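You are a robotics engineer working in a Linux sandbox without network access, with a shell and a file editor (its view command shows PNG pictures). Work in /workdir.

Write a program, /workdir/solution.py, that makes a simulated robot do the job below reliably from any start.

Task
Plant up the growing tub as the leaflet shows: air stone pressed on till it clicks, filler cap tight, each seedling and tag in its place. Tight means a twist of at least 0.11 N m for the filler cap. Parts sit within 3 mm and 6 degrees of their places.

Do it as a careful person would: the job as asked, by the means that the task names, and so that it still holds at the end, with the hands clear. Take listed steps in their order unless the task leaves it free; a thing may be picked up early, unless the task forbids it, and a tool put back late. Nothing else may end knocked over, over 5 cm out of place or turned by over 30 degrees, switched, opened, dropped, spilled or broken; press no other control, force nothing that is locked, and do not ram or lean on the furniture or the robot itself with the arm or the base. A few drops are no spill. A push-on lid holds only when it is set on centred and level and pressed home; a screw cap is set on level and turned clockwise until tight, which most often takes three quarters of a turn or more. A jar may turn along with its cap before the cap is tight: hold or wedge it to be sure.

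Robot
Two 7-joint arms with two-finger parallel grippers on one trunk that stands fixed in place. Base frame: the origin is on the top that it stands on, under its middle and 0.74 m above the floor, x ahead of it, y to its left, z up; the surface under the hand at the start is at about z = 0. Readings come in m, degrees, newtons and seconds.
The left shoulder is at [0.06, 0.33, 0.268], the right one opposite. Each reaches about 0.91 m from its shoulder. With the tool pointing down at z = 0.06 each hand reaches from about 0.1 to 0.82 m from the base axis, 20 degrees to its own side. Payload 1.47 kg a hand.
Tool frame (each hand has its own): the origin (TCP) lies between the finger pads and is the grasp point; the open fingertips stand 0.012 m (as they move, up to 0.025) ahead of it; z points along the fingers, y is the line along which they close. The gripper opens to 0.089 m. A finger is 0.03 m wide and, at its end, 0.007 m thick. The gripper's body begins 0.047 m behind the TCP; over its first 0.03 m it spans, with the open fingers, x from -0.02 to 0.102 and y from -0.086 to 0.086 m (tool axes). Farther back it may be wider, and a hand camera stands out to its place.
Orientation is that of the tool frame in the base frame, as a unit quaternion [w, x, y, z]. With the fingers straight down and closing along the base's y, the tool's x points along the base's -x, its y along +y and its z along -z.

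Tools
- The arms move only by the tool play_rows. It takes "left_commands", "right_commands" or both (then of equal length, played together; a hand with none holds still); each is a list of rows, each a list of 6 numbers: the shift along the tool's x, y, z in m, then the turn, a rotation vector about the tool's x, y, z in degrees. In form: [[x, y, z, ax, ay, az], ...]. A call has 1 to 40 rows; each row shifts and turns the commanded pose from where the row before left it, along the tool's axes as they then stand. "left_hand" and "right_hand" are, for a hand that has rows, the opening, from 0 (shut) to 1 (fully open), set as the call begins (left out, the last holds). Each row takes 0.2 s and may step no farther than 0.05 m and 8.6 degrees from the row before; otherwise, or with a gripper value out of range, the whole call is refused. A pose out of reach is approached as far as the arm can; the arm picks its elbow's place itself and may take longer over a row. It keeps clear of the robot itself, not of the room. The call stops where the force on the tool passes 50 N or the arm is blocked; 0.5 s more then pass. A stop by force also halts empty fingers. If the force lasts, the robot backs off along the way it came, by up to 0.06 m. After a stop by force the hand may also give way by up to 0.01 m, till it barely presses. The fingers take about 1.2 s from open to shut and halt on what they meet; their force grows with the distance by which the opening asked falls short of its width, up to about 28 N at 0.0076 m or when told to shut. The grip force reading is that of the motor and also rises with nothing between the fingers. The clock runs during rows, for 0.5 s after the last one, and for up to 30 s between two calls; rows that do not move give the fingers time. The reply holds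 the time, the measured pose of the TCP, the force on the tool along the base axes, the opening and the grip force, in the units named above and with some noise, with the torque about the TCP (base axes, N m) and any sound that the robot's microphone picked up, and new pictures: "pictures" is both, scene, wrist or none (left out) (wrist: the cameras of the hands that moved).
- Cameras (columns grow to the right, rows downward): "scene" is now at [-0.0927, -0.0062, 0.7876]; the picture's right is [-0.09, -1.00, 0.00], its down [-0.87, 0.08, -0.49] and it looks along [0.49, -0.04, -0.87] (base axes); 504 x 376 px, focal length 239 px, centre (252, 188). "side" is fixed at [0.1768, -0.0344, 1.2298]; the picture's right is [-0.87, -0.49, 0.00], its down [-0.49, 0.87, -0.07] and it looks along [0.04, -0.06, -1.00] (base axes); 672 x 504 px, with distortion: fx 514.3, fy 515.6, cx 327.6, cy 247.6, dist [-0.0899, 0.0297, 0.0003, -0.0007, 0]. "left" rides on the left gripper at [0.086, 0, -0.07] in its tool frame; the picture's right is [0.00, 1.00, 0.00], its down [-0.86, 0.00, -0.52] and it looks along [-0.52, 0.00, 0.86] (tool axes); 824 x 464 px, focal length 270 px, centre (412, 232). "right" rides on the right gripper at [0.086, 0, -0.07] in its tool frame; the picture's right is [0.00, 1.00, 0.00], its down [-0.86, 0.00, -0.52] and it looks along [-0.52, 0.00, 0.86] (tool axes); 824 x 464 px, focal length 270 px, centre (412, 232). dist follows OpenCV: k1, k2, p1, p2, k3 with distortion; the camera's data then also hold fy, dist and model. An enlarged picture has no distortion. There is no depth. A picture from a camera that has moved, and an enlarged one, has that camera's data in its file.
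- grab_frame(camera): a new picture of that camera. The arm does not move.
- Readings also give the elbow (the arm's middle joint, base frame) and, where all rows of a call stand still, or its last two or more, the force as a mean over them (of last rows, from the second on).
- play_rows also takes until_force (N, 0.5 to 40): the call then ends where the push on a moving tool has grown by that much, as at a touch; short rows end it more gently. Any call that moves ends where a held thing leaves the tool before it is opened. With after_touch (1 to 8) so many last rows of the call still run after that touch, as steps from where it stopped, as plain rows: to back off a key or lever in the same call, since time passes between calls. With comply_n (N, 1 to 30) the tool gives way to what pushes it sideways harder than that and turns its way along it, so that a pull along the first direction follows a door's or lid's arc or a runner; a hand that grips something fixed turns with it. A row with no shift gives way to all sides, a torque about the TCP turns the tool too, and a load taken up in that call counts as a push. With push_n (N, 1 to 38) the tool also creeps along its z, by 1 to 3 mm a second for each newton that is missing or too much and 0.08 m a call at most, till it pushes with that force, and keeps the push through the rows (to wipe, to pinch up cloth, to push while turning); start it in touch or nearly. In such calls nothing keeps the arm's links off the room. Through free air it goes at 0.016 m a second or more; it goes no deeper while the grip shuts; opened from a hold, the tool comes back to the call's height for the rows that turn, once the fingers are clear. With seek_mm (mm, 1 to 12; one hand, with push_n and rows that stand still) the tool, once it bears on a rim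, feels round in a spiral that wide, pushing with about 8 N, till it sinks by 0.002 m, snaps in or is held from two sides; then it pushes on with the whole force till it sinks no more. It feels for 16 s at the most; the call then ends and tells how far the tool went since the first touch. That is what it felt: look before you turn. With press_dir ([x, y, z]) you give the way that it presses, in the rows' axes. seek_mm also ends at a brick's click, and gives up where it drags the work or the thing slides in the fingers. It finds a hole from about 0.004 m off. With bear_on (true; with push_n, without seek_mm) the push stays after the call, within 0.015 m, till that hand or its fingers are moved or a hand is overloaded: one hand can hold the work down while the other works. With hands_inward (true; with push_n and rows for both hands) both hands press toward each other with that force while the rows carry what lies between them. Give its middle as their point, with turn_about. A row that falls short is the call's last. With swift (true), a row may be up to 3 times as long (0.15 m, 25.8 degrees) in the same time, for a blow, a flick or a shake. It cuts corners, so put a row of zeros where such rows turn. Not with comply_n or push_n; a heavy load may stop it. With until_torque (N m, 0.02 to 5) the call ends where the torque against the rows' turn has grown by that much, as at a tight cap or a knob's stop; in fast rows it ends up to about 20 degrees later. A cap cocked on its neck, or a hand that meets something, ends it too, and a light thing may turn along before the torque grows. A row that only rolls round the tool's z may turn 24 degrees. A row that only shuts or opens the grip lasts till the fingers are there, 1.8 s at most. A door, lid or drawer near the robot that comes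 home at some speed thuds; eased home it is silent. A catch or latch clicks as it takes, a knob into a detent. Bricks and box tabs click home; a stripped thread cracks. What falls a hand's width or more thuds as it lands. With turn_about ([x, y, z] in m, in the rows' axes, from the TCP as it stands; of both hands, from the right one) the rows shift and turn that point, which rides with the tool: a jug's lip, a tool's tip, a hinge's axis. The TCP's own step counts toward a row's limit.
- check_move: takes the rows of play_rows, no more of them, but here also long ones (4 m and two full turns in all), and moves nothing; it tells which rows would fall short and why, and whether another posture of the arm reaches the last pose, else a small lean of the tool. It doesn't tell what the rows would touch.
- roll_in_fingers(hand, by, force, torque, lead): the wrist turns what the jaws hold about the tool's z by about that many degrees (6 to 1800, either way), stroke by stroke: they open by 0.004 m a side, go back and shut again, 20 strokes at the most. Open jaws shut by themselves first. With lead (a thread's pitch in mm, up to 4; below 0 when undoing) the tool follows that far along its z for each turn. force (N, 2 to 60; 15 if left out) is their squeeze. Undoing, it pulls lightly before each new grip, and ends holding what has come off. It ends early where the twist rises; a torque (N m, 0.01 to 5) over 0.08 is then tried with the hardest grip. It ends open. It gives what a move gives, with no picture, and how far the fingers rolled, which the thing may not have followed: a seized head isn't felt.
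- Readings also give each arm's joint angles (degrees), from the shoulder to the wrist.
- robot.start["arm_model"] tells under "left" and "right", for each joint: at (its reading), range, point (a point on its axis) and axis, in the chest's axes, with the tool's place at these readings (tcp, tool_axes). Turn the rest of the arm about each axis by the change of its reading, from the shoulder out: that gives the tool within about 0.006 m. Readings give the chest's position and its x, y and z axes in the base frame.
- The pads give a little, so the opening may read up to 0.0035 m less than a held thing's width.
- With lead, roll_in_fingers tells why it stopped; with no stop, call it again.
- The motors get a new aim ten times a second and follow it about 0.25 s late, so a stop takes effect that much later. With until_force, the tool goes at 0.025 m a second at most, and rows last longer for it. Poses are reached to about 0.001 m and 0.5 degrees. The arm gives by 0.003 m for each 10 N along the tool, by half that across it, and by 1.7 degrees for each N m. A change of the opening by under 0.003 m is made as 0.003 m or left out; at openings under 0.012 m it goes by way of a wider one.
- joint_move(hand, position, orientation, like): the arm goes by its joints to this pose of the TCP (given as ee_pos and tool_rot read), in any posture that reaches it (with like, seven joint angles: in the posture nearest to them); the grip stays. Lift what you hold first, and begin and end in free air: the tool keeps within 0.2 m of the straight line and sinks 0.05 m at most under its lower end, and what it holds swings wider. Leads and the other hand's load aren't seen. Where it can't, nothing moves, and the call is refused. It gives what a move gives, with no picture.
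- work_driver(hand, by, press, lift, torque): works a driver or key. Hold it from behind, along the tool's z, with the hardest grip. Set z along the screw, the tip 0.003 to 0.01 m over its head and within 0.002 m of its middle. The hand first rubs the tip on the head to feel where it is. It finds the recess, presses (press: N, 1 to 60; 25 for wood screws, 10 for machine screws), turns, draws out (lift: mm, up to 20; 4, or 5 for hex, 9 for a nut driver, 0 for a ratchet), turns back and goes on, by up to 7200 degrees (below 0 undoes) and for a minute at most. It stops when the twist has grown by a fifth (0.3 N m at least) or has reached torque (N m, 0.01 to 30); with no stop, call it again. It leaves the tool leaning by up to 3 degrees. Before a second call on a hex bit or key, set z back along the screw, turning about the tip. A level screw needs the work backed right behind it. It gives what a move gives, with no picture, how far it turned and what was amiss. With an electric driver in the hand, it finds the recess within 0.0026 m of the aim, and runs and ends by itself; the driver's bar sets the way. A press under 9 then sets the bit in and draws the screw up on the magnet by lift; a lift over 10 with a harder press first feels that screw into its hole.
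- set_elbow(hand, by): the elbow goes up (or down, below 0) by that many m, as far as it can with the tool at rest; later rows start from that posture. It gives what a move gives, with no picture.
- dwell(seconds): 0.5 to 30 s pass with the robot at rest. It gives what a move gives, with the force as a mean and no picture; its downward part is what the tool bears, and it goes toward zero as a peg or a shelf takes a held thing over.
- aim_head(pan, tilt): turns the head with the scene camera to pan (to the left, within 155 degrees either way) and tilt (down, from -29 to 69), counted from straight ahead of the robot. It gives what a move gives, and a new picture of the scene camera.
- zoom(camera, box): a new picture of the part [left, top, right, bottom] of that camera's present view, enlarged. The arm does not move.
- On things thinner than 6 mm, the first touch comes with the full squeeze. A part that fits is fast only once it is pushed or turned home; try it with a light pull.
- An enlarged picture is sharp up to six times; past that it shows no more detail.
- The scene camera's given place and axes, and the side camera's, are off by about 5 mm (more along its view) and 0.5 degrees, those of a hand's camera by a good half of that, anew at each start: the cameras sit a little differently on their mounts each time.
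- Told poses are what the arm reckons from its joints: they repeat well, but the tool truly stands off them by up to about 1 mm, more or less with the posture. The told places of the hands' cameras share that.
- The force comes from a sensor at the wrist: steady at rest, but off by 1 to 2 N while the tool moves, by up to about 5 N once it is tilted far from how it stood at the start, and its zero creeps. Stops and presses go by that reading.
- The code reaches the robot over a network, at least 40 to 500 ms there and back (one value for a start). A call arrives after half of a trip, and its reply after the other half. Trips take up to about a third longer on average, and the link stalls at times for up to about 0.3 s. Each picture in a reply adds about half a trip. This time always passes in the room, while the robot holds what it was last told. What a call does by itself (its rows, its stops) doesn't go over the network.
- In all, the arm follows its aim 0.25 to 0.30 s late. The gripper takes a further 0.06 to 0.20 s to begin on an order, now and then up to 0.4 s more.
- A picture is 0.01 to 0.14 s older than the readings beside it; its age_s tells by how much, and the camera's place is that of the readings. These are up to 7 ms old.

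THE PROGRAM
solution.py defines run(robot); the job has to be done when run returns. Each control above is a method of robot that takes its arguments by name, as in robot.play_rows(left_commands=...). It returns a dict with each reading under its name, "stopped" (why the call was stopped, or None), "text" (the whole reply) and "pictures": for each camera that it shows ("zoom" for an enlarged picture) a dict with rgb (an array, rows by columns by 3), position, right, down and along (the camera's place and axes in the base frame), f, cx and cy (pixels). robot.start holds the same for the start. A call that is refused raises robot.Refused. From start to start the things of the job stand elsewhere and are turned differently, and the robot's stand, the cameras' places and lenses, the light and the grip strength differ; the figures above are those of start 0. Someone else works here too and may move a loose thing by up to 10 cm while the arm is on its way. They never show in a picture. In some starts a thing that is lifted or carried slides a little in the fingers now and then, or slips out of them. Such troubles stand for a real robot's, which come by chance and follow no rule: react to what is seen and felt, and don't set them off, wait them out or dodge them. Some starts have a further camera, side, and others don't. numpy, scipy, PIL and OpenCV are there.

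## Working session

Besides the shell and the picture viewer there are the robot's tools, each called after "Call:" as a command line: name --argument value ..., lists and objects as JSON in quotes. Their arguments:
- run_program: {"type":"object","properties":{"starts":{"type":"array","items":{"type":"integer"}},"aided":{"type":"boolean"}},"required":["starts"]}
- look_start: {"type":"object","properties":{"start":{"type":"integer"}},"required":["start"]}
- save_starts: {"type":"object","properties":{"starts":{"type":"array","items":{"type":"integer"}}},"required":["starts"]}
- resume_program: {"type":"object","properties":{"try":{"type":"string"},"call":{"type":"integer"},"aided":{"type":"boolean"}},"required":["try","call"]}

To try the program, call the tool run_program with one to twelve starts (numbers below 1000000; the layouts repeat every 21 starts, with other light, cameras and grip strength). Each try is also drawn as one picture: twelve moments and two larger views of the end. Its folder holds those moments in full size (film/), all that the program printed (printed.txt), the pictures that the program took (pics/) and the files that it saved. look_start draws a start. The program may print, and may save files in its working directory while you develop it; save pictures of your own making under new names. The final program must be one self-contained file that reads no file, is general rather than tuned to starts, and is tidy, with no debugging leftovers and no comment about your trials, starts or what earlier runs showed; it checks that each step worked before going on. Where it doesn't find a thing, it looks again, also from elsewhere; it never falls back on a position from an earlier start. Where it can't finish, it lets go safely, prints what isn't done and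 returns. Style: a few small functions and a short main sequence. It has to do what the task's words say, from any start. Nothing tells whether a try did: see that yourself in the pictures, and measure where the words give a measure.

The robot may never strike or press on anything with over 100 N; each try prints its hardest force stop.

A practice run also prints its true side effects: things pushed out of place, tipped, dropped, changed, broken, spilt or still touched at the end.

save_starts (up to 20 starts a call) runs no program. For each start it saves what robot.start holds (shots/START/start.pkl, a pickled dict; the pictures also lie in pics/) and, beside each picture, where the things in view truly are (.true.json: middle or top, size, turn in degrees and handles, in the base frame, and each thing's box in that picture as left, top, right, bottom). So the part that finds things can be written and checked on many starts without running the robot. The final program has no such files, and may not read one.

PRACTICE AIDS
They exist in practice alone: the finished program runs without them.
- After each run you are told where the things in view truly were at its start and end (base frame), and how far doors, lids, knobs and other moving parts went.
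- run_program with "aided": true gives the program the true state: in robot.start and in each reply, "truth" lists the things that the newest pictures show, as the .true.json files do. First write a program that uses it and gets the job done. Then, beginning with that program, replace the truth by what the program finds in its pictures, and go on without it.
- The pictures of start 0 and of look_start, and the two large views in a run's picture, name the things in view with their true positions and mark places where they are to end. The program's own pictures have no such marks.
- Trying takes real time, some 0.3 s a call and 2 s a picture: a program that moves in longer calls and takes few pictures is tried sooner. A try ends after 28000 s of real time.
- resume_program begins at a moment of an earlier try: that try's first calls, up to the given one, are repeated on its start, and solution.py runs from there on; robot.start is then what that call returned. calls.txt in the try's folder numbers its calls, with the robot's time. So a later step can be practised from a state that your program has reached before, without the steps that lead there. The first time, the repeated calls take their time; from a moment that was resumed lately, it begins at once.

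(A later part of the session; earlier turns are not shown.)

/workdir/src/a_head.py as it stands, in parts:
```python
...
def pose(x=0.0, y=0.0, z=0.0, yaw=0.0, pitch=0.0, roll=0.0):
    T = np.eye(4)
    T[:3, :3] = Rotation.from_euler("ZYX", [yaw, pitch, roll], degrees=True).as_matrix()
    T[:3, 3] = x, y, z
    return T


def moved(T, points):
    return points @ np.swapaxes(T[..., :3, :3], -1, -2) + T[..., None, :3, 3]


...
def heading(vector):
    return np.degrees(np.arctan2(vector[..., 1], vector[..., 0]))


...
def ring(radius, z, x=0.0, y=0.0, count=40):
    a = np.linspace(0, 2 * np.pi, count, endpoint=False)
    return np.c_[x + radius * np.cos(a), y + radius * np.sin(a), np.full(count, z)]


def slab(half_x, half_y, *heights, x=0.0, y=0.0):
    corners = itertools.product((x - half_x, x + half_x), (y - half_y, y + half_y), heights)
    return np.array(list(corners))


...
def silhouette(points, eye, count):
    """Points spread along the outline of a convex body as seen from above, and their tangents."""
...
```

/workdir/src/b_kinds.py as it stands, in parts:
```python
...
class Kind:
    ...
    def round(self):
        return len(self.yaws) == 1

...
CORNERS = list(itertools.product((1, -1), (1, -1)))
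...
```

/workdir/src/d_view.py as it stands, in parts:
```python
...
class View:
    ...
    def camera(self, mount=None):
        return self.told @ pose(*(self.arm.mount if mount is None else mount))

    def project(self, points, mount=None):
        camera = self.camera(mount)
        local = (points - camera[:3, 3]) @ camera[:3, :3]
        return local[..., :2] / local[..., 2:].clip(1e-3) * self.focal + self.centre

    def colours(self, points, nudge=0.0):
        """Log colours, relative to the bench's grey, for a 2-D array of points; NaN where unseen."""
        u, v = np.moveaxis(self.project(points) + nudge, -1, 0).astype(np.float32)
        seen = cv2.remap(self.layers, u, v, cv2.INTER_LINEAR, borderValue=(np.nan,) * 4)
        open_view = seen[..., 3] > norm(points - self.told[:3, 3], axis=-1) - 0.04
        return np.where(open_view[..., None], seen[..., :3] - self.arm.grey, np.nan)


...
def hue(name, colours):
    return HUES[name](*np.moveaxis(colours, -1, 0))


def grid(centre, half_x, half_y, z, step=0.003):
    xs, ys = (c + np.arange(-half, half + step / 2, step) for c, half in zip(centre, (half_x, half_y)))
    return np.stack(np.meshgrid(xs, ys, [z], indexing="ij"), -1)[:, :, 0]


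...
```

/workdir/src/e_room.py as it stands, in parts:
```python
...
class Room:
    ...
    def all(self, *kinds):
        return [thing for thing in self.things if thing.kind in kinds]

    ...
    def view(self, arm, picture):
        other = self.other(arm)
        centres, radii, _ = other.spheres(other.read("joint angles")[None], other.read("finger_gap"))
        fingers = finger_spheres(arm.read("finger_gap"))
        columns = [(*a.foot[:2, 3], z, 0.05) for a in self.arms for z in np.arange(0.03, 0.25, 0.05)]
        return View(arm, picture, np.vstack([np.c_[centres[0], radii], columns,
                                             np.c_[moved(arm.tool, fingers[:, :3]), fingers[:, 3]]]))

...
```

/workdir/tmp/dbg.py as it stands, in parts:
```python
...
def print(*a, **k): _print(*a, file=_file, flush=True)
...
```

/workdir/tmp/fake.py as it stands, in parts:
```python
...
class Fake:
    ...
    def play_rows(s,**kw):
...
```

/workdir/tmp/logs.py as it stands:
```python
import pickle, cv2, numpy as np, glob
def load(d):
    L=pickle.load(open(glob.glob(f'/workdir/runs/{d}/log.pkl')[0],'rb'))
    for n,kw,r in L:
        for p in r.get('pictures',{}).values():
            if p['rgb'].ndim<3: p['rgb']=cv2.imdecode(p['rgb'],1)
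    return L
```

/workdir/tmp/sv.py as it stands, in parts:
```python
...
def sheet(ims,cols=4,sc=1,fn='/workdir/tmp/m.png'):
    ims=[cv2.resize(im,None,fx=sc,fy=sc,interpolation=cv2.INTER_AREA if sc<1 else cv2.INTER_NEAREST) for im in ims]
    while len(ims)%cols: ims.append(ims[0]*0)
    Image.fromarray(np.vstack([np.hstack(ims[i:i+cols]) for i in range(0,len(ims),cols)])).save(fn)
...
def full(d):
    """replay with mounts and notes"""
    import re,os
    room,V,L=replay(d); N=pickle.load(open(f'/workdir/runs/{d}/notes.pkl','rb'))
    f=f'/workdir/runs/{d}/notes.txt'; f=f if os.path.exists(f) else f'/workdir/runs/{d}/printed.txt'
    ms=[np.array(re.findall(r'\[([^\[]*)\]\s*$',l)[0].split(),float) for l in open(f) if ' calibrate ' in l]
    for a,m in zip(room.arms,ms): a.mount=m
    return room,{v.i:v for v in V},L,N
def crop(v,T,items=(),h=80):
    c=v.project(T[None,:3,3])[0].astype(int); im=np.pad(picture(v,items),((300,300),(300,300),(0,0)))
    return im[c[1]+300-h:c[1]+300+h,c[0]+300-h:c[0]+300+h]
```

```bash
cd /workdir/tmp && cat > b2.py <<'E'
from sv import *
np.set_printoptions(precision=2,suppress=True,linewidth=160)
def tool(r,s):
    T=pose(*r[s+'_ee_pos']); T[:3,:3]=Rotation.from_quat(np.roll(r[s+'_tool_rot'],-1)).as_matrix(); return T
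A=[];B=[];J=[]
for d in ('018_start2','018_start6','018_start13'):
  L=load(d); C={}; prev={s:tool(L[0][2],s) for s in ('left','right')}
  for i,(n,kw,r) in enumerate(L):
    if n=='joint_move':
        s=kw['hand']; T=pose(*kw['position']); T[:3,:3]=Rotation.from_quat(np.roll(kw['orientation'],-1)).as_matrix(); C[s]=T; M=tool(r,s)
        J.append(np.r_[(M-T)[:3,3]*1e3,Rotation.from_matrix(M[:3,:3]@T[:3,:3].T).as_rotvec(True)]); prev[s]=M; k=0
    if n=='play_rows':
        s='left' if 'left_commands' in kw else 'right'; M=tool(r,s)
        if s in C and not r['stopped'] and 'push_n' not in kw:
            D0=np.eye(4)
            for row in kw[s+'_commands']:
                D=pose(*row[:3]); D[:3,:3]=Rotation.from_rotvec(row[3:],True).as_matrix(); D0=D0@D
            C[s]=C[s]@D0; T=C[s]; T2=prev[s]@D0; k+=1
            A.append(np.r_[k,(M-T)[:3,3]*1e3,Rotation.from_matrix(M[:3,:3]@T[:3,:3].T).as_rotvec(True)]); B.append(np.r_[k,(M-T2)[:3,3]*1e3,Rotation.from_matrix(M[:3,:3]@T2[:3,:3].T).as_rotvec(True)])
        else: C.pop(s,None)
        prev[s]=M
A=np.array(A);B=np.array(B);J=np.array(J)
print('joint',J.mean(0),J.std(0))
for k in range(1,8): print(k,(A[:,0]==k).sum(),'vs commanded',A[A[:,0]==k,1:].mean(0),A[A[:,0]==k,1:].std(0),' vs measured',B[B[:,0]==k,1:].std(0))
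L=load('018_start2'); print(L[152][2]['stopped']); print(L[146][2]['text'][-500:]); print(list(L[152][2].keys()))
L=load('018_start6'); print(L[321][2]['text'][-900:])
L=load('018_start0'); print(L[79][2]['stopped']); print([(n,r.get('t'),r.get('left_ee_pos')) for n,kw,r in L[74:82]]); print(L[79][1])
E
python3 b2.py
```

```text
joint [-0.05  0.02 -0.01 -0.02 -0.01  0.01] [0.44 0.52 0.37 0.14 0.13 0.14]
1 101 vs commanded [ 0.07  0.03 -0.01 -0.02 -0.01 -0.01] [0.33 0.37 0.31 0.16 0.17 0.18]  vs measured [0.52 0.6  0.34 0.19 0.18 0.2 ]
2 101 vs commanded [-0.01  0.08  0.05 -0.01  0.01 -0.04] [0.44 0.46 0.42 0.14 0.14 0.16]  vs measured [0.57 0.5  0.46 0.2  0.19 0.2 ]
3 101 vs commanded [ 0.12  0.    0.14  0.   -0.   -0.03] [0.46 0.51 0.44 0.14 0.15 0.16]  vs measured [0.38 0.42 0.26 0.15 0.17 0.17]
4 53 vs commanded [ 0.02  0.01  0.17 -0.02  0.01 -0.03] [0.51 0.51 0.53 0.13 0.12 0.18]  vs measured [0.35 0.4  0.35 0.17 0.11 0.19]
5 35 vs commanded [-0.09  0.04  0.25 -0.03  0.03 -0.02] [0.53 0.57 0.54 0.15 0.14 0.15]  vs measured [0.13 0.08 0.15 0.13 0.1  0.15]
6 35 vs commanded [ 0.05  0.03  0.22 -0.02  0.   -0.02] [0.45 0.48 0.48 0.15 0.15 0.15]  vs measured [0.41 0.38 0.37 0.06 0.06 0.03]
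7 35 vs commanded [ 0.08 -0.04  0.27  0.    0.02 -0.02] [0.55 0.63 0.58 0.14 0.11 0.15]  vs measured [0.54 0.56 0.48 0.07 0.08 0.04]
stopped in row 4 (left hand): the force on the tool changed by as much as was asked; the commanded pose now lies on the row's line, as far along as the tool got
oint angles: [43.4, -19.5, -0.2, 132.8, 0.1, 66.5, -7.7]
left_elbow: [0.0249, 0.363, 0.5621]
right_ee_pos: [0.3892, -0.5203, 0.43]
right_tool_rot: [0.046, 0.951, -0.254, 0.167]
right_contact_force: [0.2, -0.1, -0.1]
right_ft_torque: [0.01, 0.04, 0.01]
right_finger_gap: 0.0445
right_grip_force: 0.0
right_joint angles: [-29.7, -32.7, -0.2, 120.1, -0.3, 72.6, 0.2]
right_elbow: [-0.0389, -0.274, 0.5429]
chest position: [0.0, 0.0, 0.268]
chest axes: [[1.0, 0.0, 0.0], [0.0, 1.0, 0.0], [0.0, 0.0, 1.0]]
['stopped', 'text', 't', 'left_ee_pos', 'left_tool_rot', 'left_contact_force', 'left_ft_torque', 'left_finger_gap', 'left_grip_force', 'left_joint angles', 'left_elbow', 'right_ee_pos', 'right_tool_rot', 'right_contact_force', 'right_ft_torque', 'right_finger_gap', 'right_grip_force', 'right_joint angles', 'right_elbow', "left joints allow a turn about the tool's z of", 'chest position', 'chest axes', 'stopped in row 4 (left hand)', 'truth', 'pictures']
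s: [0.3655, 0.0609, 0.129]
left_tool_rot: [-0.004, 0.924, -0.384, -0.003]
left_contact_force: [0.2, 1.1, 0.0]
left_mean force: [0.16, 1.04, 0.09]
left_ft_torque: [-0.18, 0.02, 0.0]
left_finger_gap: 0.0583
left_grip_force: 0.1
left_joint angles: [27.5, -3.3, 14.0, 138.1, 0.7, 45.5, -4.2]
left_elbow: [0.084, 0.3028, 0.5629]
right_ee_pos: [0.4338, -0.3951, 0.4296]
right_tool_rot: [0.016, 0.981, -0.085, 0.173]
right_contact_force: [-0.1, 0.7, -0.2]
right_mean force: [-0.21, 0.63, -0.37]
right_ft_torque: [-0.09, -0.02, -0.07]
right_finger_gap: 0.0444
right_grip_force: 0.1
right_joint angles: [-9.6, -32.9, -0.1, 120.2, -0.2, 72.7, 0.2]
right_elbow: [-0.053, -0.3109, 0.5429]
chest position: [0.0, 0.0001, 0.2678]
chest axes: [[1.0, 0.0, 0.0], [0.0, 1.0, 0.0], [0.0, 0.0, 1.0]]
head pan, tilt: [8.7, 64.5]
fingers rolled: 715.0
strokes: 7
stopped: the twist at the wrist rose to the torque asked for
stopped (left hand): the held thing left the tool; the commanded pose is now the measured one
[('play_rows', 147.7, [0.1249, 0.0189, 0.0752]), ('play_rows', 150.1, [0.1248, 0.02, 0.0367]), ('play_rows', 151.8, [0.1248, 0.0201, 0.0367]), ('play_rows', 153.9, [0.1248, 0.0204, 0.0668]), ('play_rows', 156.4, [0.1256, 0.0214, 0.2505]), ('joint_move', 158.8, [0.3122, -0.0477, 0.2519]), ('play_rows', 160.3, [0.311, -0.0474, 0.2515]), ('joint_move', 163.3, [0.3035, 0.6216, 0.4305])]
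{'hand': 'left', 'position': [0.31961181529024996, -0.048367332297994614, 0.2499999999999999], 'orientation': [4.428163690628079e-17, 0.8908298618199455, -0.4543370525170236, -9.652465488454387e-17], 'like': [55.54397509105552, -2.8311144649070514, -0.008414454709985955, 116.5308015805468, 0.009094462296092218, 66.3021031524985, 1.4999051935540615]}
```

```bash
cd /workdir && sed -n '1,3p;150,154p' runs/018_start2/calls.txt | cut -c1-200; cat > solution.py <<'E'
STILL=[0.0]*6
def run(robot):
    f=open('notes.txt','w')
    def show(r):
        print(r.get('t'),r['left_ee_pos'],r['left_tool_rot'],r['left_contact_force'],r['left_ft_torque'],r['left_finger_gap'],r['stopped'],'|',r['text'].split('chest axes')[-1][50:400],[(t['name'],t['centre'],t['yaw'],t['tilt']) for t in r.get('truth',[]) if t['name'] in('filler cap','tub lid','growing tub')],file=f,flush=True)
    show(robot.start)
    show(robot.play_rows(left_commands=[STILL]*2,push_n=10,seek_mm=4,pictures='wrist'))
    show(robot.play_rows(left_commands=[STILL]*3,pictures='wrist'))
E
```

```text
1 1.6 s play_rows
2 3.4 s play_rows
3 7.5 s joint_move
150 337.3 s grab_frame
151 339.1 s play_rows
152 341.6 s play_rows
153 343.8 s play_rows
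154 345.7 s play_rows
```

Call:
resume_program --try "018_start2" --call 152 --aided true

```text
start 2: the program ran to its end; ended at 347 s after 2 calls; force stops 0; side effects: hy cap is still touched; picture: runs/019_start2/film.png
truly, at the start (base frame, m): growing tub middle [0.332, 0.065, 0.043], turned -171.0 degrees; tub lid middle [0.414, 0.385, 0.02], turned -178.0 degrees; net pot middle [0.193, -0.115, 0.018], turned 179.0 degrees; green basil seedling middle [0.264, -0.385, 0.039], turned 26.0 degrees; control tag middle [0.455, -0.374, 0.046], turned -90.0 degrees; net pot middle [0.357, -0.243, 0.018], turned 84.0 degrees; green basil seedling middle [0.334, -0.163, 0.039], turned -154.0 degrees; experiment tag middle [0.455, -0.278, 0.046], turned -90.0 degrees; net pot middle [0.176, -0.354, 0.018], turned 7.0 degrees; purple basil seedling middle [0.397, -0.318, 0.039], turned -28.0 degrees; control tag middle [0.455, -0.326, 0.046], turned -90.0 degrees; net pot middle [0.162, -0.231, 0.018], turned -148.0 degrees; purple basil seedling middle [0.633, -0.319, 0.039], turned 118.0 degrees; experiment tag middle [0.455, -0.422, 0.046], turned -90.0 degrees; air stone middle [0.255, 0.253, 0.015], turned 107.0 degrees; filler cap middle [0.165, 0.256, 0.009], turned -153.0 degrees
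truly, at the end (base frame, m): growing tub middle [0.332, 0.066, 0.043], turned -171.0 degrees; tub lid middle [0.332, 0.073, 0.095], turned -171.0 degrees; net pot middle [0.193, -0.115, 0.018], turned 179.0 degrees; green basil seedling middle [0.264, -0.385, 0.039], turned 26.0 degrees; control tag middle [0.455, -0.374, 0.046], turned -90.0 degrees; net pot middle [0.357, -0.243, 0.018], turned 84.0 degrees; green basil seedling middle [0.334, -0.163, 0.039], turned -154.0 degrees; experiment tag middle [0.455, -0.278, 0.046], turned -90.0 degrees; net pot middle [0.176, -0.354, 0.018], turned 7.0 degrees; purple basil seedling middle [0.397, -0.318, 0.039], turned -28.0 degrees; control tag middle [0.455, -0.326, 0.046], turned -90.0 degrees; net pot middle [0.162, -0.231, 0.018], turned -148.0 degrees; purple basil seedling middle [0.633, -0.319, 0.039], turned 118.0 degrees; experiment tag middle [0.455, -0.422, 0.046], turned -90.0 degrees; air stone middle [0.331, 0.073, 0.033], turned 56.0 degrees; filler cap middle [0.332, 0.073, 0.115], turned -159.0 degrees
```

Call:
resume_program --try "018_start6" --call 130 --aided true

```text
start 6: the program ran to its end; ended at 293 s after 2 calls; force stops 0; side effects: hy lid is still touched; picture: runs/020_start6/film.png
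truly, at the start (base frame, m): growing tub middle [0.357, 0.061, 0.043], turned 92.0 degrees; tub lid middle [0.396, 0.435, 0.02], turned 170.0 degrees; net pot middle [0.539, -0.252, 0.018], turned -154.0 degrees; green basil seedling middle [0.144, -0.048, 0.039], turned 175.0 degrees; control tag middle [0.455, -0.274, 0.046], turned -90.0 degrees; net pot middle [0.181, -0.164, 0.018], turned 91.0 degrees; green basil seedling middle [0.285, -0.211, 0.039], turned 65.0 degrees; experiment tag middle [0.455, -0.178, 0.046], turned -90.0 degrees; net pot middle [0.338, -0.304, 0.018], turned 46.0 degrees; purple basil seedling middle [0.238, -0.276, 0.039], turned -18.0 degrees; control tag middle [0.455, -0.226, 0.046], turned -90.0 degrees; net pot middle [0.052, -0.198, 0.018], turned -6.0 degrees; purple basil seedling middle [0.237, -0.347, 0.039], turned -67.0 degrees; experiment tag middle [0.455, -0.322, 0.046], turned -90.0 degrees; air stone middle [0.132, 0.407, 0.015], turned -145.0 degrees; filler cap middle [0.156, 0.215, 0.009], turned 18.0 degrees
truly, at the end (base frame, m): growing tub middle [0.358, 0.061, 0.043], turned 92.0 degrees; tub lid middle [0.367, 0.061, 0.095], turned 92.0 degrees; net pot middle [0.539, -0.252, 0.018], turned -154.0 degrees; green basil seedling middle [0.144, -0.048, 0.039], turned 175.0 degrees; control tag middle [0.455, -0.274, 0.046], turned -90.0 degrees; net pot middle [0.181, -0.164, 0.018], turned 91.0 degrees; green basil seedling middle [0.285, -0.211, 0.039], turned 65.0 degrees; experiment tag middle [0.455, -0.178, 0.046], turned -90.0 degrees; net pot middle [0.338, -0.304, 0.018], turned 46.0 degrees; purple basil seedling middle [0.238, -0.276, 0.039], turned -18.0 degrees; control tag middle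 [0.455, -0.226, 0.046], turned -90.0 degrees; net pot middle [0.052, -0.198, 0.018], turned -6.0 degrees; purple basil seedling middle [0.237, -0.347, 0.039], turned -67.0 degrees; experiment tag middle [0.455, -0.322, 0.046], turned -90.0 degrees; air stone middle [0.366, 0.062, 0.033], turned 172.0 degrees; filler cap middle [0.156, 0.215, 0.009], turned 18.0 degrees
```

```bash
cd /workdir; ls runs | tail -4; for d in $(ls -d runs/019* runs/020*); do cat $d/notes.txt; done
```

```text
018_start4
018_start6
019_start2
020_start6
341.6 [0.3317, 0.0731, 0.1425] [0.001, 0.903, -0.43, 0.0] [0.0, 0.0, 0.1] [0.01, 0.0, 0.0] 0.0386 stopped in row 4 (left hand): the force on the tool changed by as much as was asked; the commanded pose now lies on the row's line, as far along as the tool got | 0]]
stopped in row 4 (left hand): the force on the tool changed by as much as was asked; the commanded pose now lies on the row's line, as far along as the tool got [('growing tub', [0.332, 0.066, 0.043], -171.0, 0), ('tub lid', [0.331, 0.073, 0.095], -171.0, 0), ('filler cap', [0.332, 0.072, 0.123], -159.0, 2)]
344.6 [0.3308, 0.0735, 0.1343] [0.001, 0.903, -0.431, 0.002] [-0.1, 0.3, 1.0] [0.03, 0.03, 0.01] 0.0386 stopped in row 2 (left hand): it sank and bears again, or is held from two sides; the commanded pose is now the measured one | 0]]
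stopped in row 2 (left hand): it sank and bears again, or is held from two sides; the commanded pose is now the measured one [('growing tub', [0.332, 0.066, 0.043], -171.0, 0), ('tub lid', [0.331, 0.073, 0.095], -171.0, 0), ('filler cap', [0.331, 0.073, 0.115], -159.0, 0)]
346.4 [0.3309, 0.0733, 0.1343] [0.001, 0.903, -0.431, 0.002] [-0.1, 0.5, 0.3] [0.03, 0.04, 0.01] 0.0386 None | 0]] [('growing tub', [0.332, 0.066, 0.043], -171.0, 0), ('tub lid', [0.332, 0.073, 0.095], -171.0, 0), ('filler cap', [0.332, 0.073, 0.115], -159.0, 0)]
288.7 [0.3663, 0.0606, 0.1273] [-0.001, 0.878, -0.478, 0.0] [0.1, 0.1, -1.8] [-0.03, 0.0, 0.02] 0.0312 stopped in row 5 (left hand): the force on the tool changed by as much as was asked; the commanded pose now lies on the row's line, as far along as the tool got | 0]]
head pan, tilt: [8.7, 64.5]
stopped in row 5 (left hand): the force on the tool changed by as much as was asked; the commanded pose now lies on the row's line, as far along as the tool got [('growing tub', [0.357, 0.061, 0.043], 92.0, 0), ('tub lid', [0.366, 0.061, 0.102], 92.0, 0), ('filler cap', [0.156, 0.215, 0.009], 18.0, 0)]
291.4 [0.3667, 0.0608, 0.1196] [0.004, 0.881, -0.472, 0.001] [-0.1, 0.2, -1.8] [-0.04, -0.03, 0.02] 0.0307 stopped in row 2 (left hand): it sank and bears again, or is held from two sides; the commanded pose is now the measured one | 0]]
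head pan, tilt: [8.7, 64.5]
stopped in row 2 (left hand): it sank and bears again, or is held from two sides; the commanded pose is now the measured one [('growing tub', [0.358, 0.061, 0.043], 92.0, 0), ('tub lid', [0.366, 0.061, 0.095], 92.0, 0), ('filler cap', [0.156, 0.215, 0.009], 18.0, 0)]
293.0 [0.3669, 0.0607, 0.1198] [0.005, 0.882, -0.472, 0.001] [-0.4, 0.4, -2.1] [-0.05, -0.01, 0.05] 0.0307 None | 0]]
head pan, tilt: [8.7, 64.5] [('growing tub', [0.358, 0.061, 0.043], 92.0, 0), ('tub lid', [0.367, 0.061, 0.095], 92.0, 0), ('filler cap', [0.156, 0.215, 0.009], 18.0, 0)]
```

```bash
cd /workdir/tmp && cat > v3.py <<'E'
from sv import *
room,V,L,N=full('018_start6')
def ortho(v,T,z,hx,hy,cx=0,cy=0,step=.0002):
    P=moved(T,grid((cx,cy),hx,hy,z,step)); c=v.colours(P)+v.arm.grey
    return np.nan_to_num((np.exp(c)-8)).clip(0,255).astype(np.uint8)
def note(i,n): return [T for j,w,m,P,T in N if j==i and m==n][0]
ims=[]
for i,P in ((118,pose(.122,.043,.02)),(118,pose(.122,-.043,.02)),(118,pose(-.122,.043,.02)),(118,pose(-.122,-.043,.02)),(535,pose(.122,.043,.02)),(535,pose(.122,-.043,.02)),(513,pose(-.122,-.043,.02)),(513,pose(-.122,.043,.02))):
    ims.append(crop(V[i],note(i,'lid')@P,(),50))
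for i in (522,525,541,544):
    ims.append(crop(V[i],note(i,'tag holder')@pose(-.072,0,.012),(),50))
sheet(ims,4,4)
E
python3 v3.py
```

```text
(no output)
```

View /workdir/tmp/m.png

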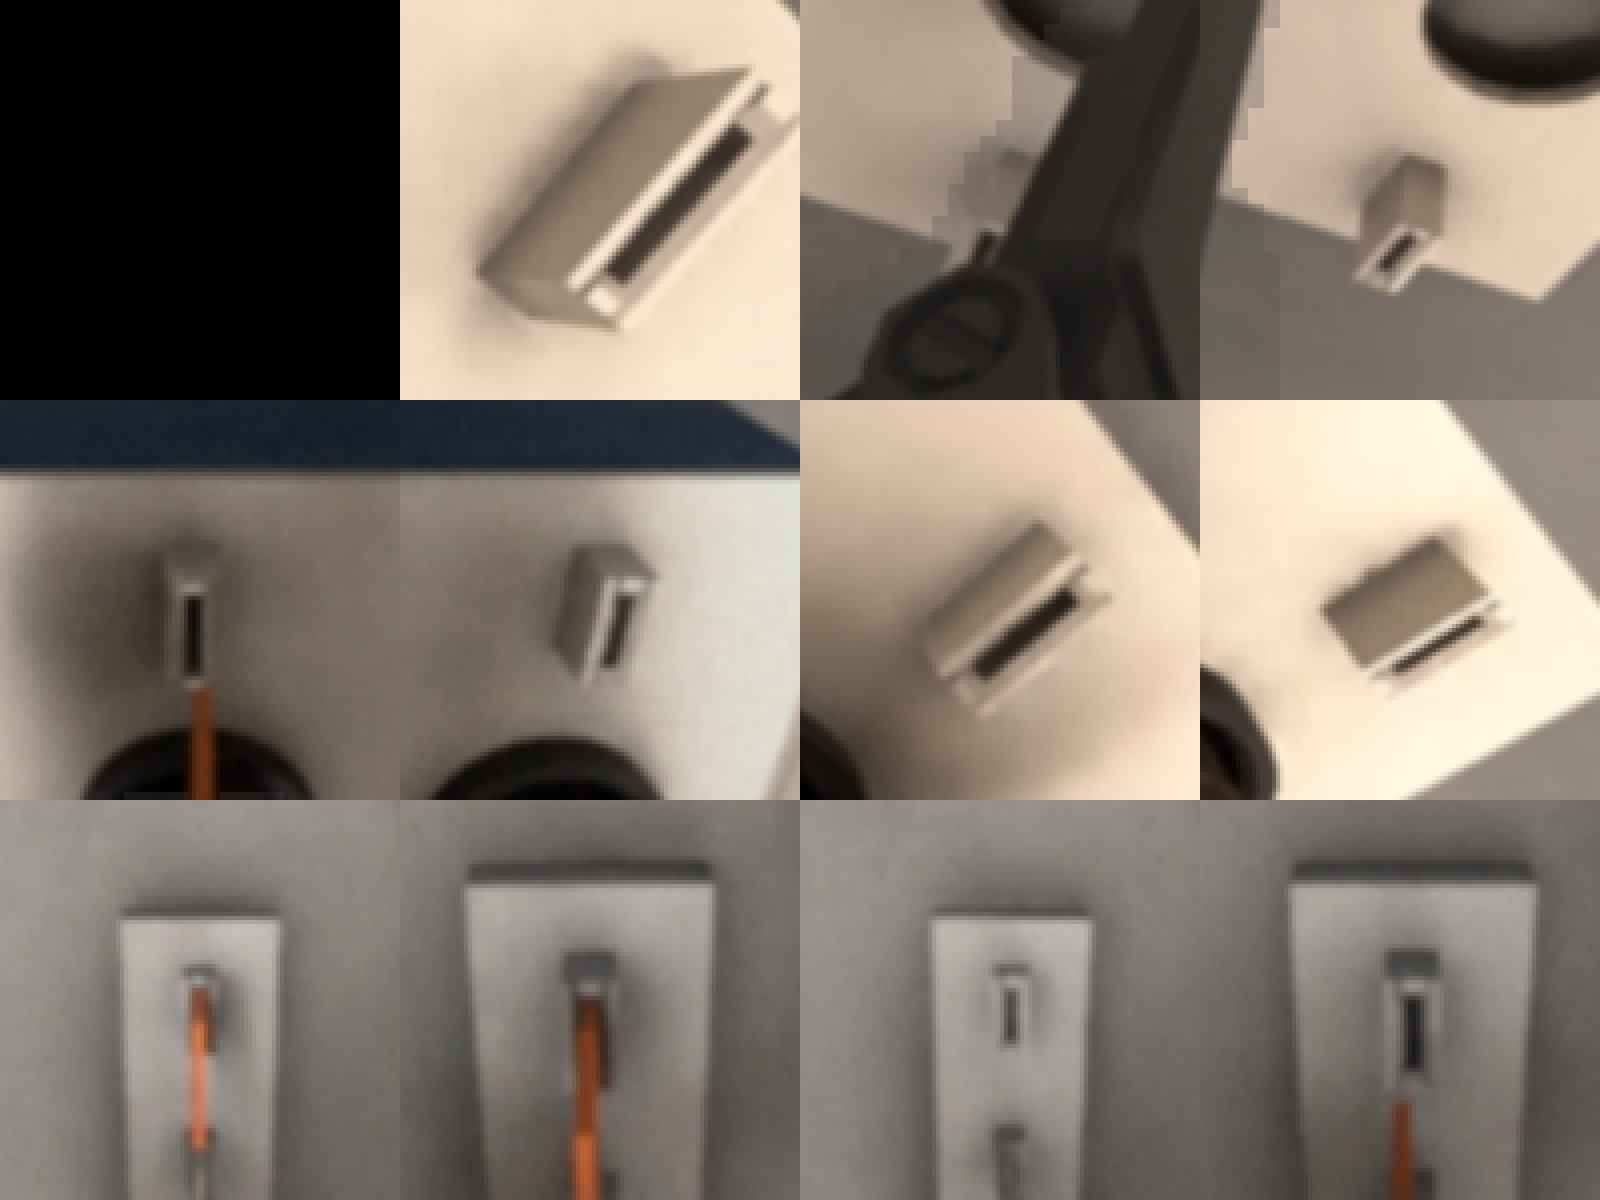

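```bash
cd /workdir/tmp && cat > b3.py <<'E'
from sv import *
import sv
np.set_printoptions(precision=2,suppress=True,linewidth=160)
def edges2(view, body, name, reach, gamma):
    points, tangents = silhouette(body, view.camera()[:3, 3], 120)
    pixel = norm(points - view.told[:3, 3], axis=1).min() / view.focal
    pixels = view.project(points)
    normals = (view.project(points + 1e-4 * tangents) - pixels)[:, ::-1] * [-1, 1]
    normals /= norm(normals, axis=1, keepdims=True) + 1e-12
    span = np.clip(np.ceil(reach / pixel), 2, 60)
    offsets = np.arange(-span - 1.5, span + 1.6, 0.5)
    colours = view.colours(points[:, None], offsets[:, None] * normals[:, None])
    c = colours if gamma==0 else (np.exp(colours+view.arm.grey)-8).clip(0)**gamma
    rise = hue(name, colours[:, :-6]) - hue(name, colours[:, 6:])
    slope = norm(c[:, :-6] - c[:, 6:], axis=2)
    seen = np.isfinite(slope).all(1); slope=slope[seen]; rise=rise[seen]
    peak = (slope*(rise>0.04) * (1 - 0.3 * (offsets[3:-3] / span) ** 2)).argmax(1).clip(1, len(offsets) - 8)
    before, at, after = (slope[np.arange(len(slope)), peak + i] for i in (-1, 0, 1))
    shift = offsets[peak + 3] + 0.25 * np.clip((after - before) / np.maximum(2 * at - before - after, 1e-6), -2, 2)
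    ok=(rise[np.arange(len(slope)), peak]>0.1)&(at>=np.maximum(before,after))
    return points[seen][ok], (pixels[seen] + shift[:, None] * normals[seen])[ok], normals[seen][ok], pixel
def bundle(d,lo,hi,gamma,name='lid'):
    room,V,L,N=full(d)
    I=sorted({j for j,w,n,P,T in N if lo<=j<=hi and n==name and w!='short'}); T0=[T for j,w,n,P,T in N if j==I[0] and n==name][0]
    vs=[V[i] for i in I if i in V]
    dims=np.array([.145,.09,.0135,.0223,.0075,.0015,.027,.122,.043,.066,.043])
    def bodies(p): return [(slab(p[0],p[1],p[2]),'bright',0)]+[(ring(p[3],p[2],p[9]*i,p[10]*j),'dark',1) for i,j in CORNERS]+[(slab(p[4],p[5],p[6],x=p[7]*i,y=p[8]*j),'dark',2) for i,j in CORNERS]
    x=np.r_[np.zeros(4),room.arms[0].mount*[1e3,1e3,1e3,1,1,1],room.arms[1].mount*[1e3,1e3,1e3,1,1,1],np.zeros(11),0,0,0]; x0=x.copy()
    for reach in (.004,.002,.0015,.001):
        T=T0@pose(*x[:2]*1e-3,0,x[3]); F=[]
        for k,a in enumerate(room.arms): a.mount=x[4+6*k:10+6*k]*[1e-3,1e-3,1e-3,1,1,1]
        p=dims+x[16:27]*1e-3
        for v in vs:
            for b,(body,hn,g) in enumerate(bodies(p)):
                if g==1 and v.i>326: continue
                P,px,nn,pix=edges2(v,moved(T,body),hn,reach,gamma)
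                if len(P)<5: continue
                Pl=moved(inv(T),P); c=body.mean(0); u=(Pl-c)[:,:2]/np.abs(body-c).max(0)[:2]
                F.append((v,b,g,u,px,nn))
        def res(x):
            T=T0@pose(*x[:2]*1e-3,0,x[3]); B=bodies(dims+x[16:27]*1e-3); R=[]
            for v,b,g,u,px,nn in F:
                body=B[b][0]; c=body.mean(0); P=c+np.c_[u*np.abs(body-c).max(0)[:2],0*u[:,0]]; k=int(v.arm is room.arms[1])
                e=((px-v.project(moved(T,P),x[4+6*k:10+6*k]*[1e-3,1e-3,1e-3,1,1,1]))*nn).sum(1)-x[27+g]
                R.append(np.sign(e)*np.sqrt(np.log1p(e**2)))
            return np.r_[np.concatenate(R),(x-x0)*.3]
        s=least_squares(res,x,max_nfev=6); x=s.x
    print(d,'gamma',gamma,'views',len(vs),'rms',np.sqrt((s.fun**2).mean()).round(3),'dims',(dims*1e3+x[16:27]),'bias px',x[27:],'\n   dmount',(x-x0)[4:16],T[:3,3]*1e3,heading(T[:3,0]))
for g in (0,1,2.2): bundle('018_start6',234,540,g)
for g in (0,1,2.2): bundle('018_start13',166,340,g)
E
time python3 b3.py
```

```text
018_start6 gamma 0 views 32 rms 0.419 dims [144.94  89.91  15.23  22.44   6.66   0.99  30.79 121.94  42.89  66.28  43.29] bias px [ 0.38 -0.8   0.52] 
   dmount [-0.35  0.65  0.61  0.04 -0.09 -0.05 -0.95 -1.6   0.4   0.1   0.01 -0.3 ] [365.79  62.03  75.  ] -87.83593660267596
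018_start6 gamma 1 views 32 rms 0.401 dims [144.8   89.8   15.21  22.96   7.21   1.51  30.67 121.88  42.89  66.06  43.05] bias px [ 0.32 -0.84  0.19] 
   dmount [-0.76  0.65  0.87  0.03 -0.   -0.04 -0.68 -1.56  0.56  0.07 -0.04 -0.29] [365.81  62.06  75.  ] -87.80258923648465
018_start6 gamma 2.2 views 32 rms 0.434 dims [144.94  89.9   14.9   23.08   7.86   2.15  30.58 121.88  42.96  66.02  43.03] bias px [ 0.07 -0.55 -0.09] 
   dmount [-1.2   0.49  0.88  0.02  0.02 -0.   -0.51 -1.49  0.7   0.05 -0.04 -0.18] [366.04  62.1   75.  ] -87.76258568439209
018_start13 gamma 0 views 9 rms 0.373 dims [144.85  89.66  13.57  22.1    6.79   1.05  28.86 121.93  42.87  66.35  42.96] bias px [ 0.5  -0.64  0.48] 
   dmount [ 4.88 -4.14  1.44  1.75 -0.6  -0.15  0.    0.    0.    0.    0.    0.  ] [298.07 -15.68  75.  ] -91.64762916033511
018_start13 gamma 1 views 9 rms 0.323 dims [144.48  89.57  13.18  22.39   7.01   1.35  28.32 121.76  42.78  65.94  42.88] bias px [ 0.39 -0.45  0.43] 
   dmount [ 4.54 -5.02  1.61  1.4  -0.4  -0.1   0.    0.    0.    0.    0.    0.  ] [297.97 -16.52  75.  ] -91.64013818521161
018_start13 gamma 2.2 views 9 rms 0.329 dims [144.58  89.68  12.1   22.53   7.28  -1.7   27.5  121.58  42.62  65.81  42.9 ] bias px [ 0.14 -0.1   0.29] 
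   dmount [ 5.99 -6.02  2.17  1.86 -0.7  -0.09  0.    0.    0.    0.    0.    0.  ] [297.51 -16.87  75.  ] -91.98087763495572
real	1m10.181s
user	1m19.525s
sys	0m4.671s
```

```bash
cd /workdir/tmp && cat > slides.py <<'E'
import sys,glob,pickle,numpy as np
from scipy.spatial.transform import Rotation
np.set_printoptions(precision=1,suppress=True,linewidth=160)
def tool(r,s):
    T=np.eye(4); T[:3,3]=r[s+'_ee_pos']; T[:3,:3]=Rotation.from_quat(np.roll(r[s+'_tool_rot'],-1)).as_matrix(); return T
for d in sorted(glob.glob('/workdir/runs/'+sys.argv[1]+'*')):
    L=pickle.load(open(d+'/log.pkl','rb')); held=None; n=0; out=[]
    for i,(name,kw,r) in enumerate(L):
        if 'left_ee_pos' not in r: continue
        for s in ('left','right'):
            if kw.get(s+'_hand')==0:
                T=tool(r,s); t=min(r['truth'],key=lambda t:np.linalg.norm(t['centre']-T[:3,3])); held=(s,t['name'],np.linalg.solve(T,np.r_[t['centre'],1])[:3],t['tilt'],r['t']); n+=1; last=held[2]; lt=t['tilt']
            elif held and held[0]==s and (kw.get(s+'_hand') or name=='roll_in_fingers'): held=None
        if held:
            T=tool(r,held[0]); X=[t for t in r['truth'] if t['name']==held[1]]
            if not X: continue
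            t=min(X,key=lambda t:np.linalg.norm(t['centre']-T[:3,3])); p=np.linalg.solve(T,np.r_[t['centre'],1])[:3]
            if np.linalg.norm(p-last)>.0022 or abs(t['tilt']-lt)>3:
                out.append(f"   carry {n} [{i}] {name} {held[1]} dt={r['t']-held[4]:.1f} z={T[2,3]:.3f} d={(p-last)*1e3} tilt {t['tilt']} {t['centre'] if np.linalg.norm(p)>.08 else ''} {str(r['stopped'])[-60:-40] if r['stopped'] else ''}")
                if np.linalg.norm(p)>.08: held=None
            last=p; lt=t['tilt']
    print(d.split('/')[-1],n,'carries'); print('\n'.join(out))
E
python3 slides.py 018
```

```text
018_start0 1 carries
   carry 1 [79] joint_move air stone dt=7.0 z=0.252 d=[-36.5  49.6 209.3] tilt 180 [0.251, -0.048, 0.021] ng left the tool; th
018_start11 5 carries
   carry 2 [116] play_rows tub lid dt=34.4 z=0.087 d=[-0.5  0.5  3.7] tilt 2  
   carry 4 [217] joint_move tub lid dt=24.5 z=0.250 d=[ 0.4 -0.3  3.3] tilt 2  
018_start13 8 carries
   carry 8 [333] play_rows filler cap dt=15.8 z=0.143 d=[0.3 0.7 0.2] tilt 4  ose now lies on the 
018_start2 6 carries

018_start4 7 carries
   carry 2 [118] joint_move air stone dt=7.6 z=0.249 d=[-2.6 -0.   0.1] tilt 0  
018_start6 21 carries
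   carry 2 [106] play_rows air stone dt=24.3 z=0.053 d=[-1.5  0.3 -2.9] tilt 0  
```

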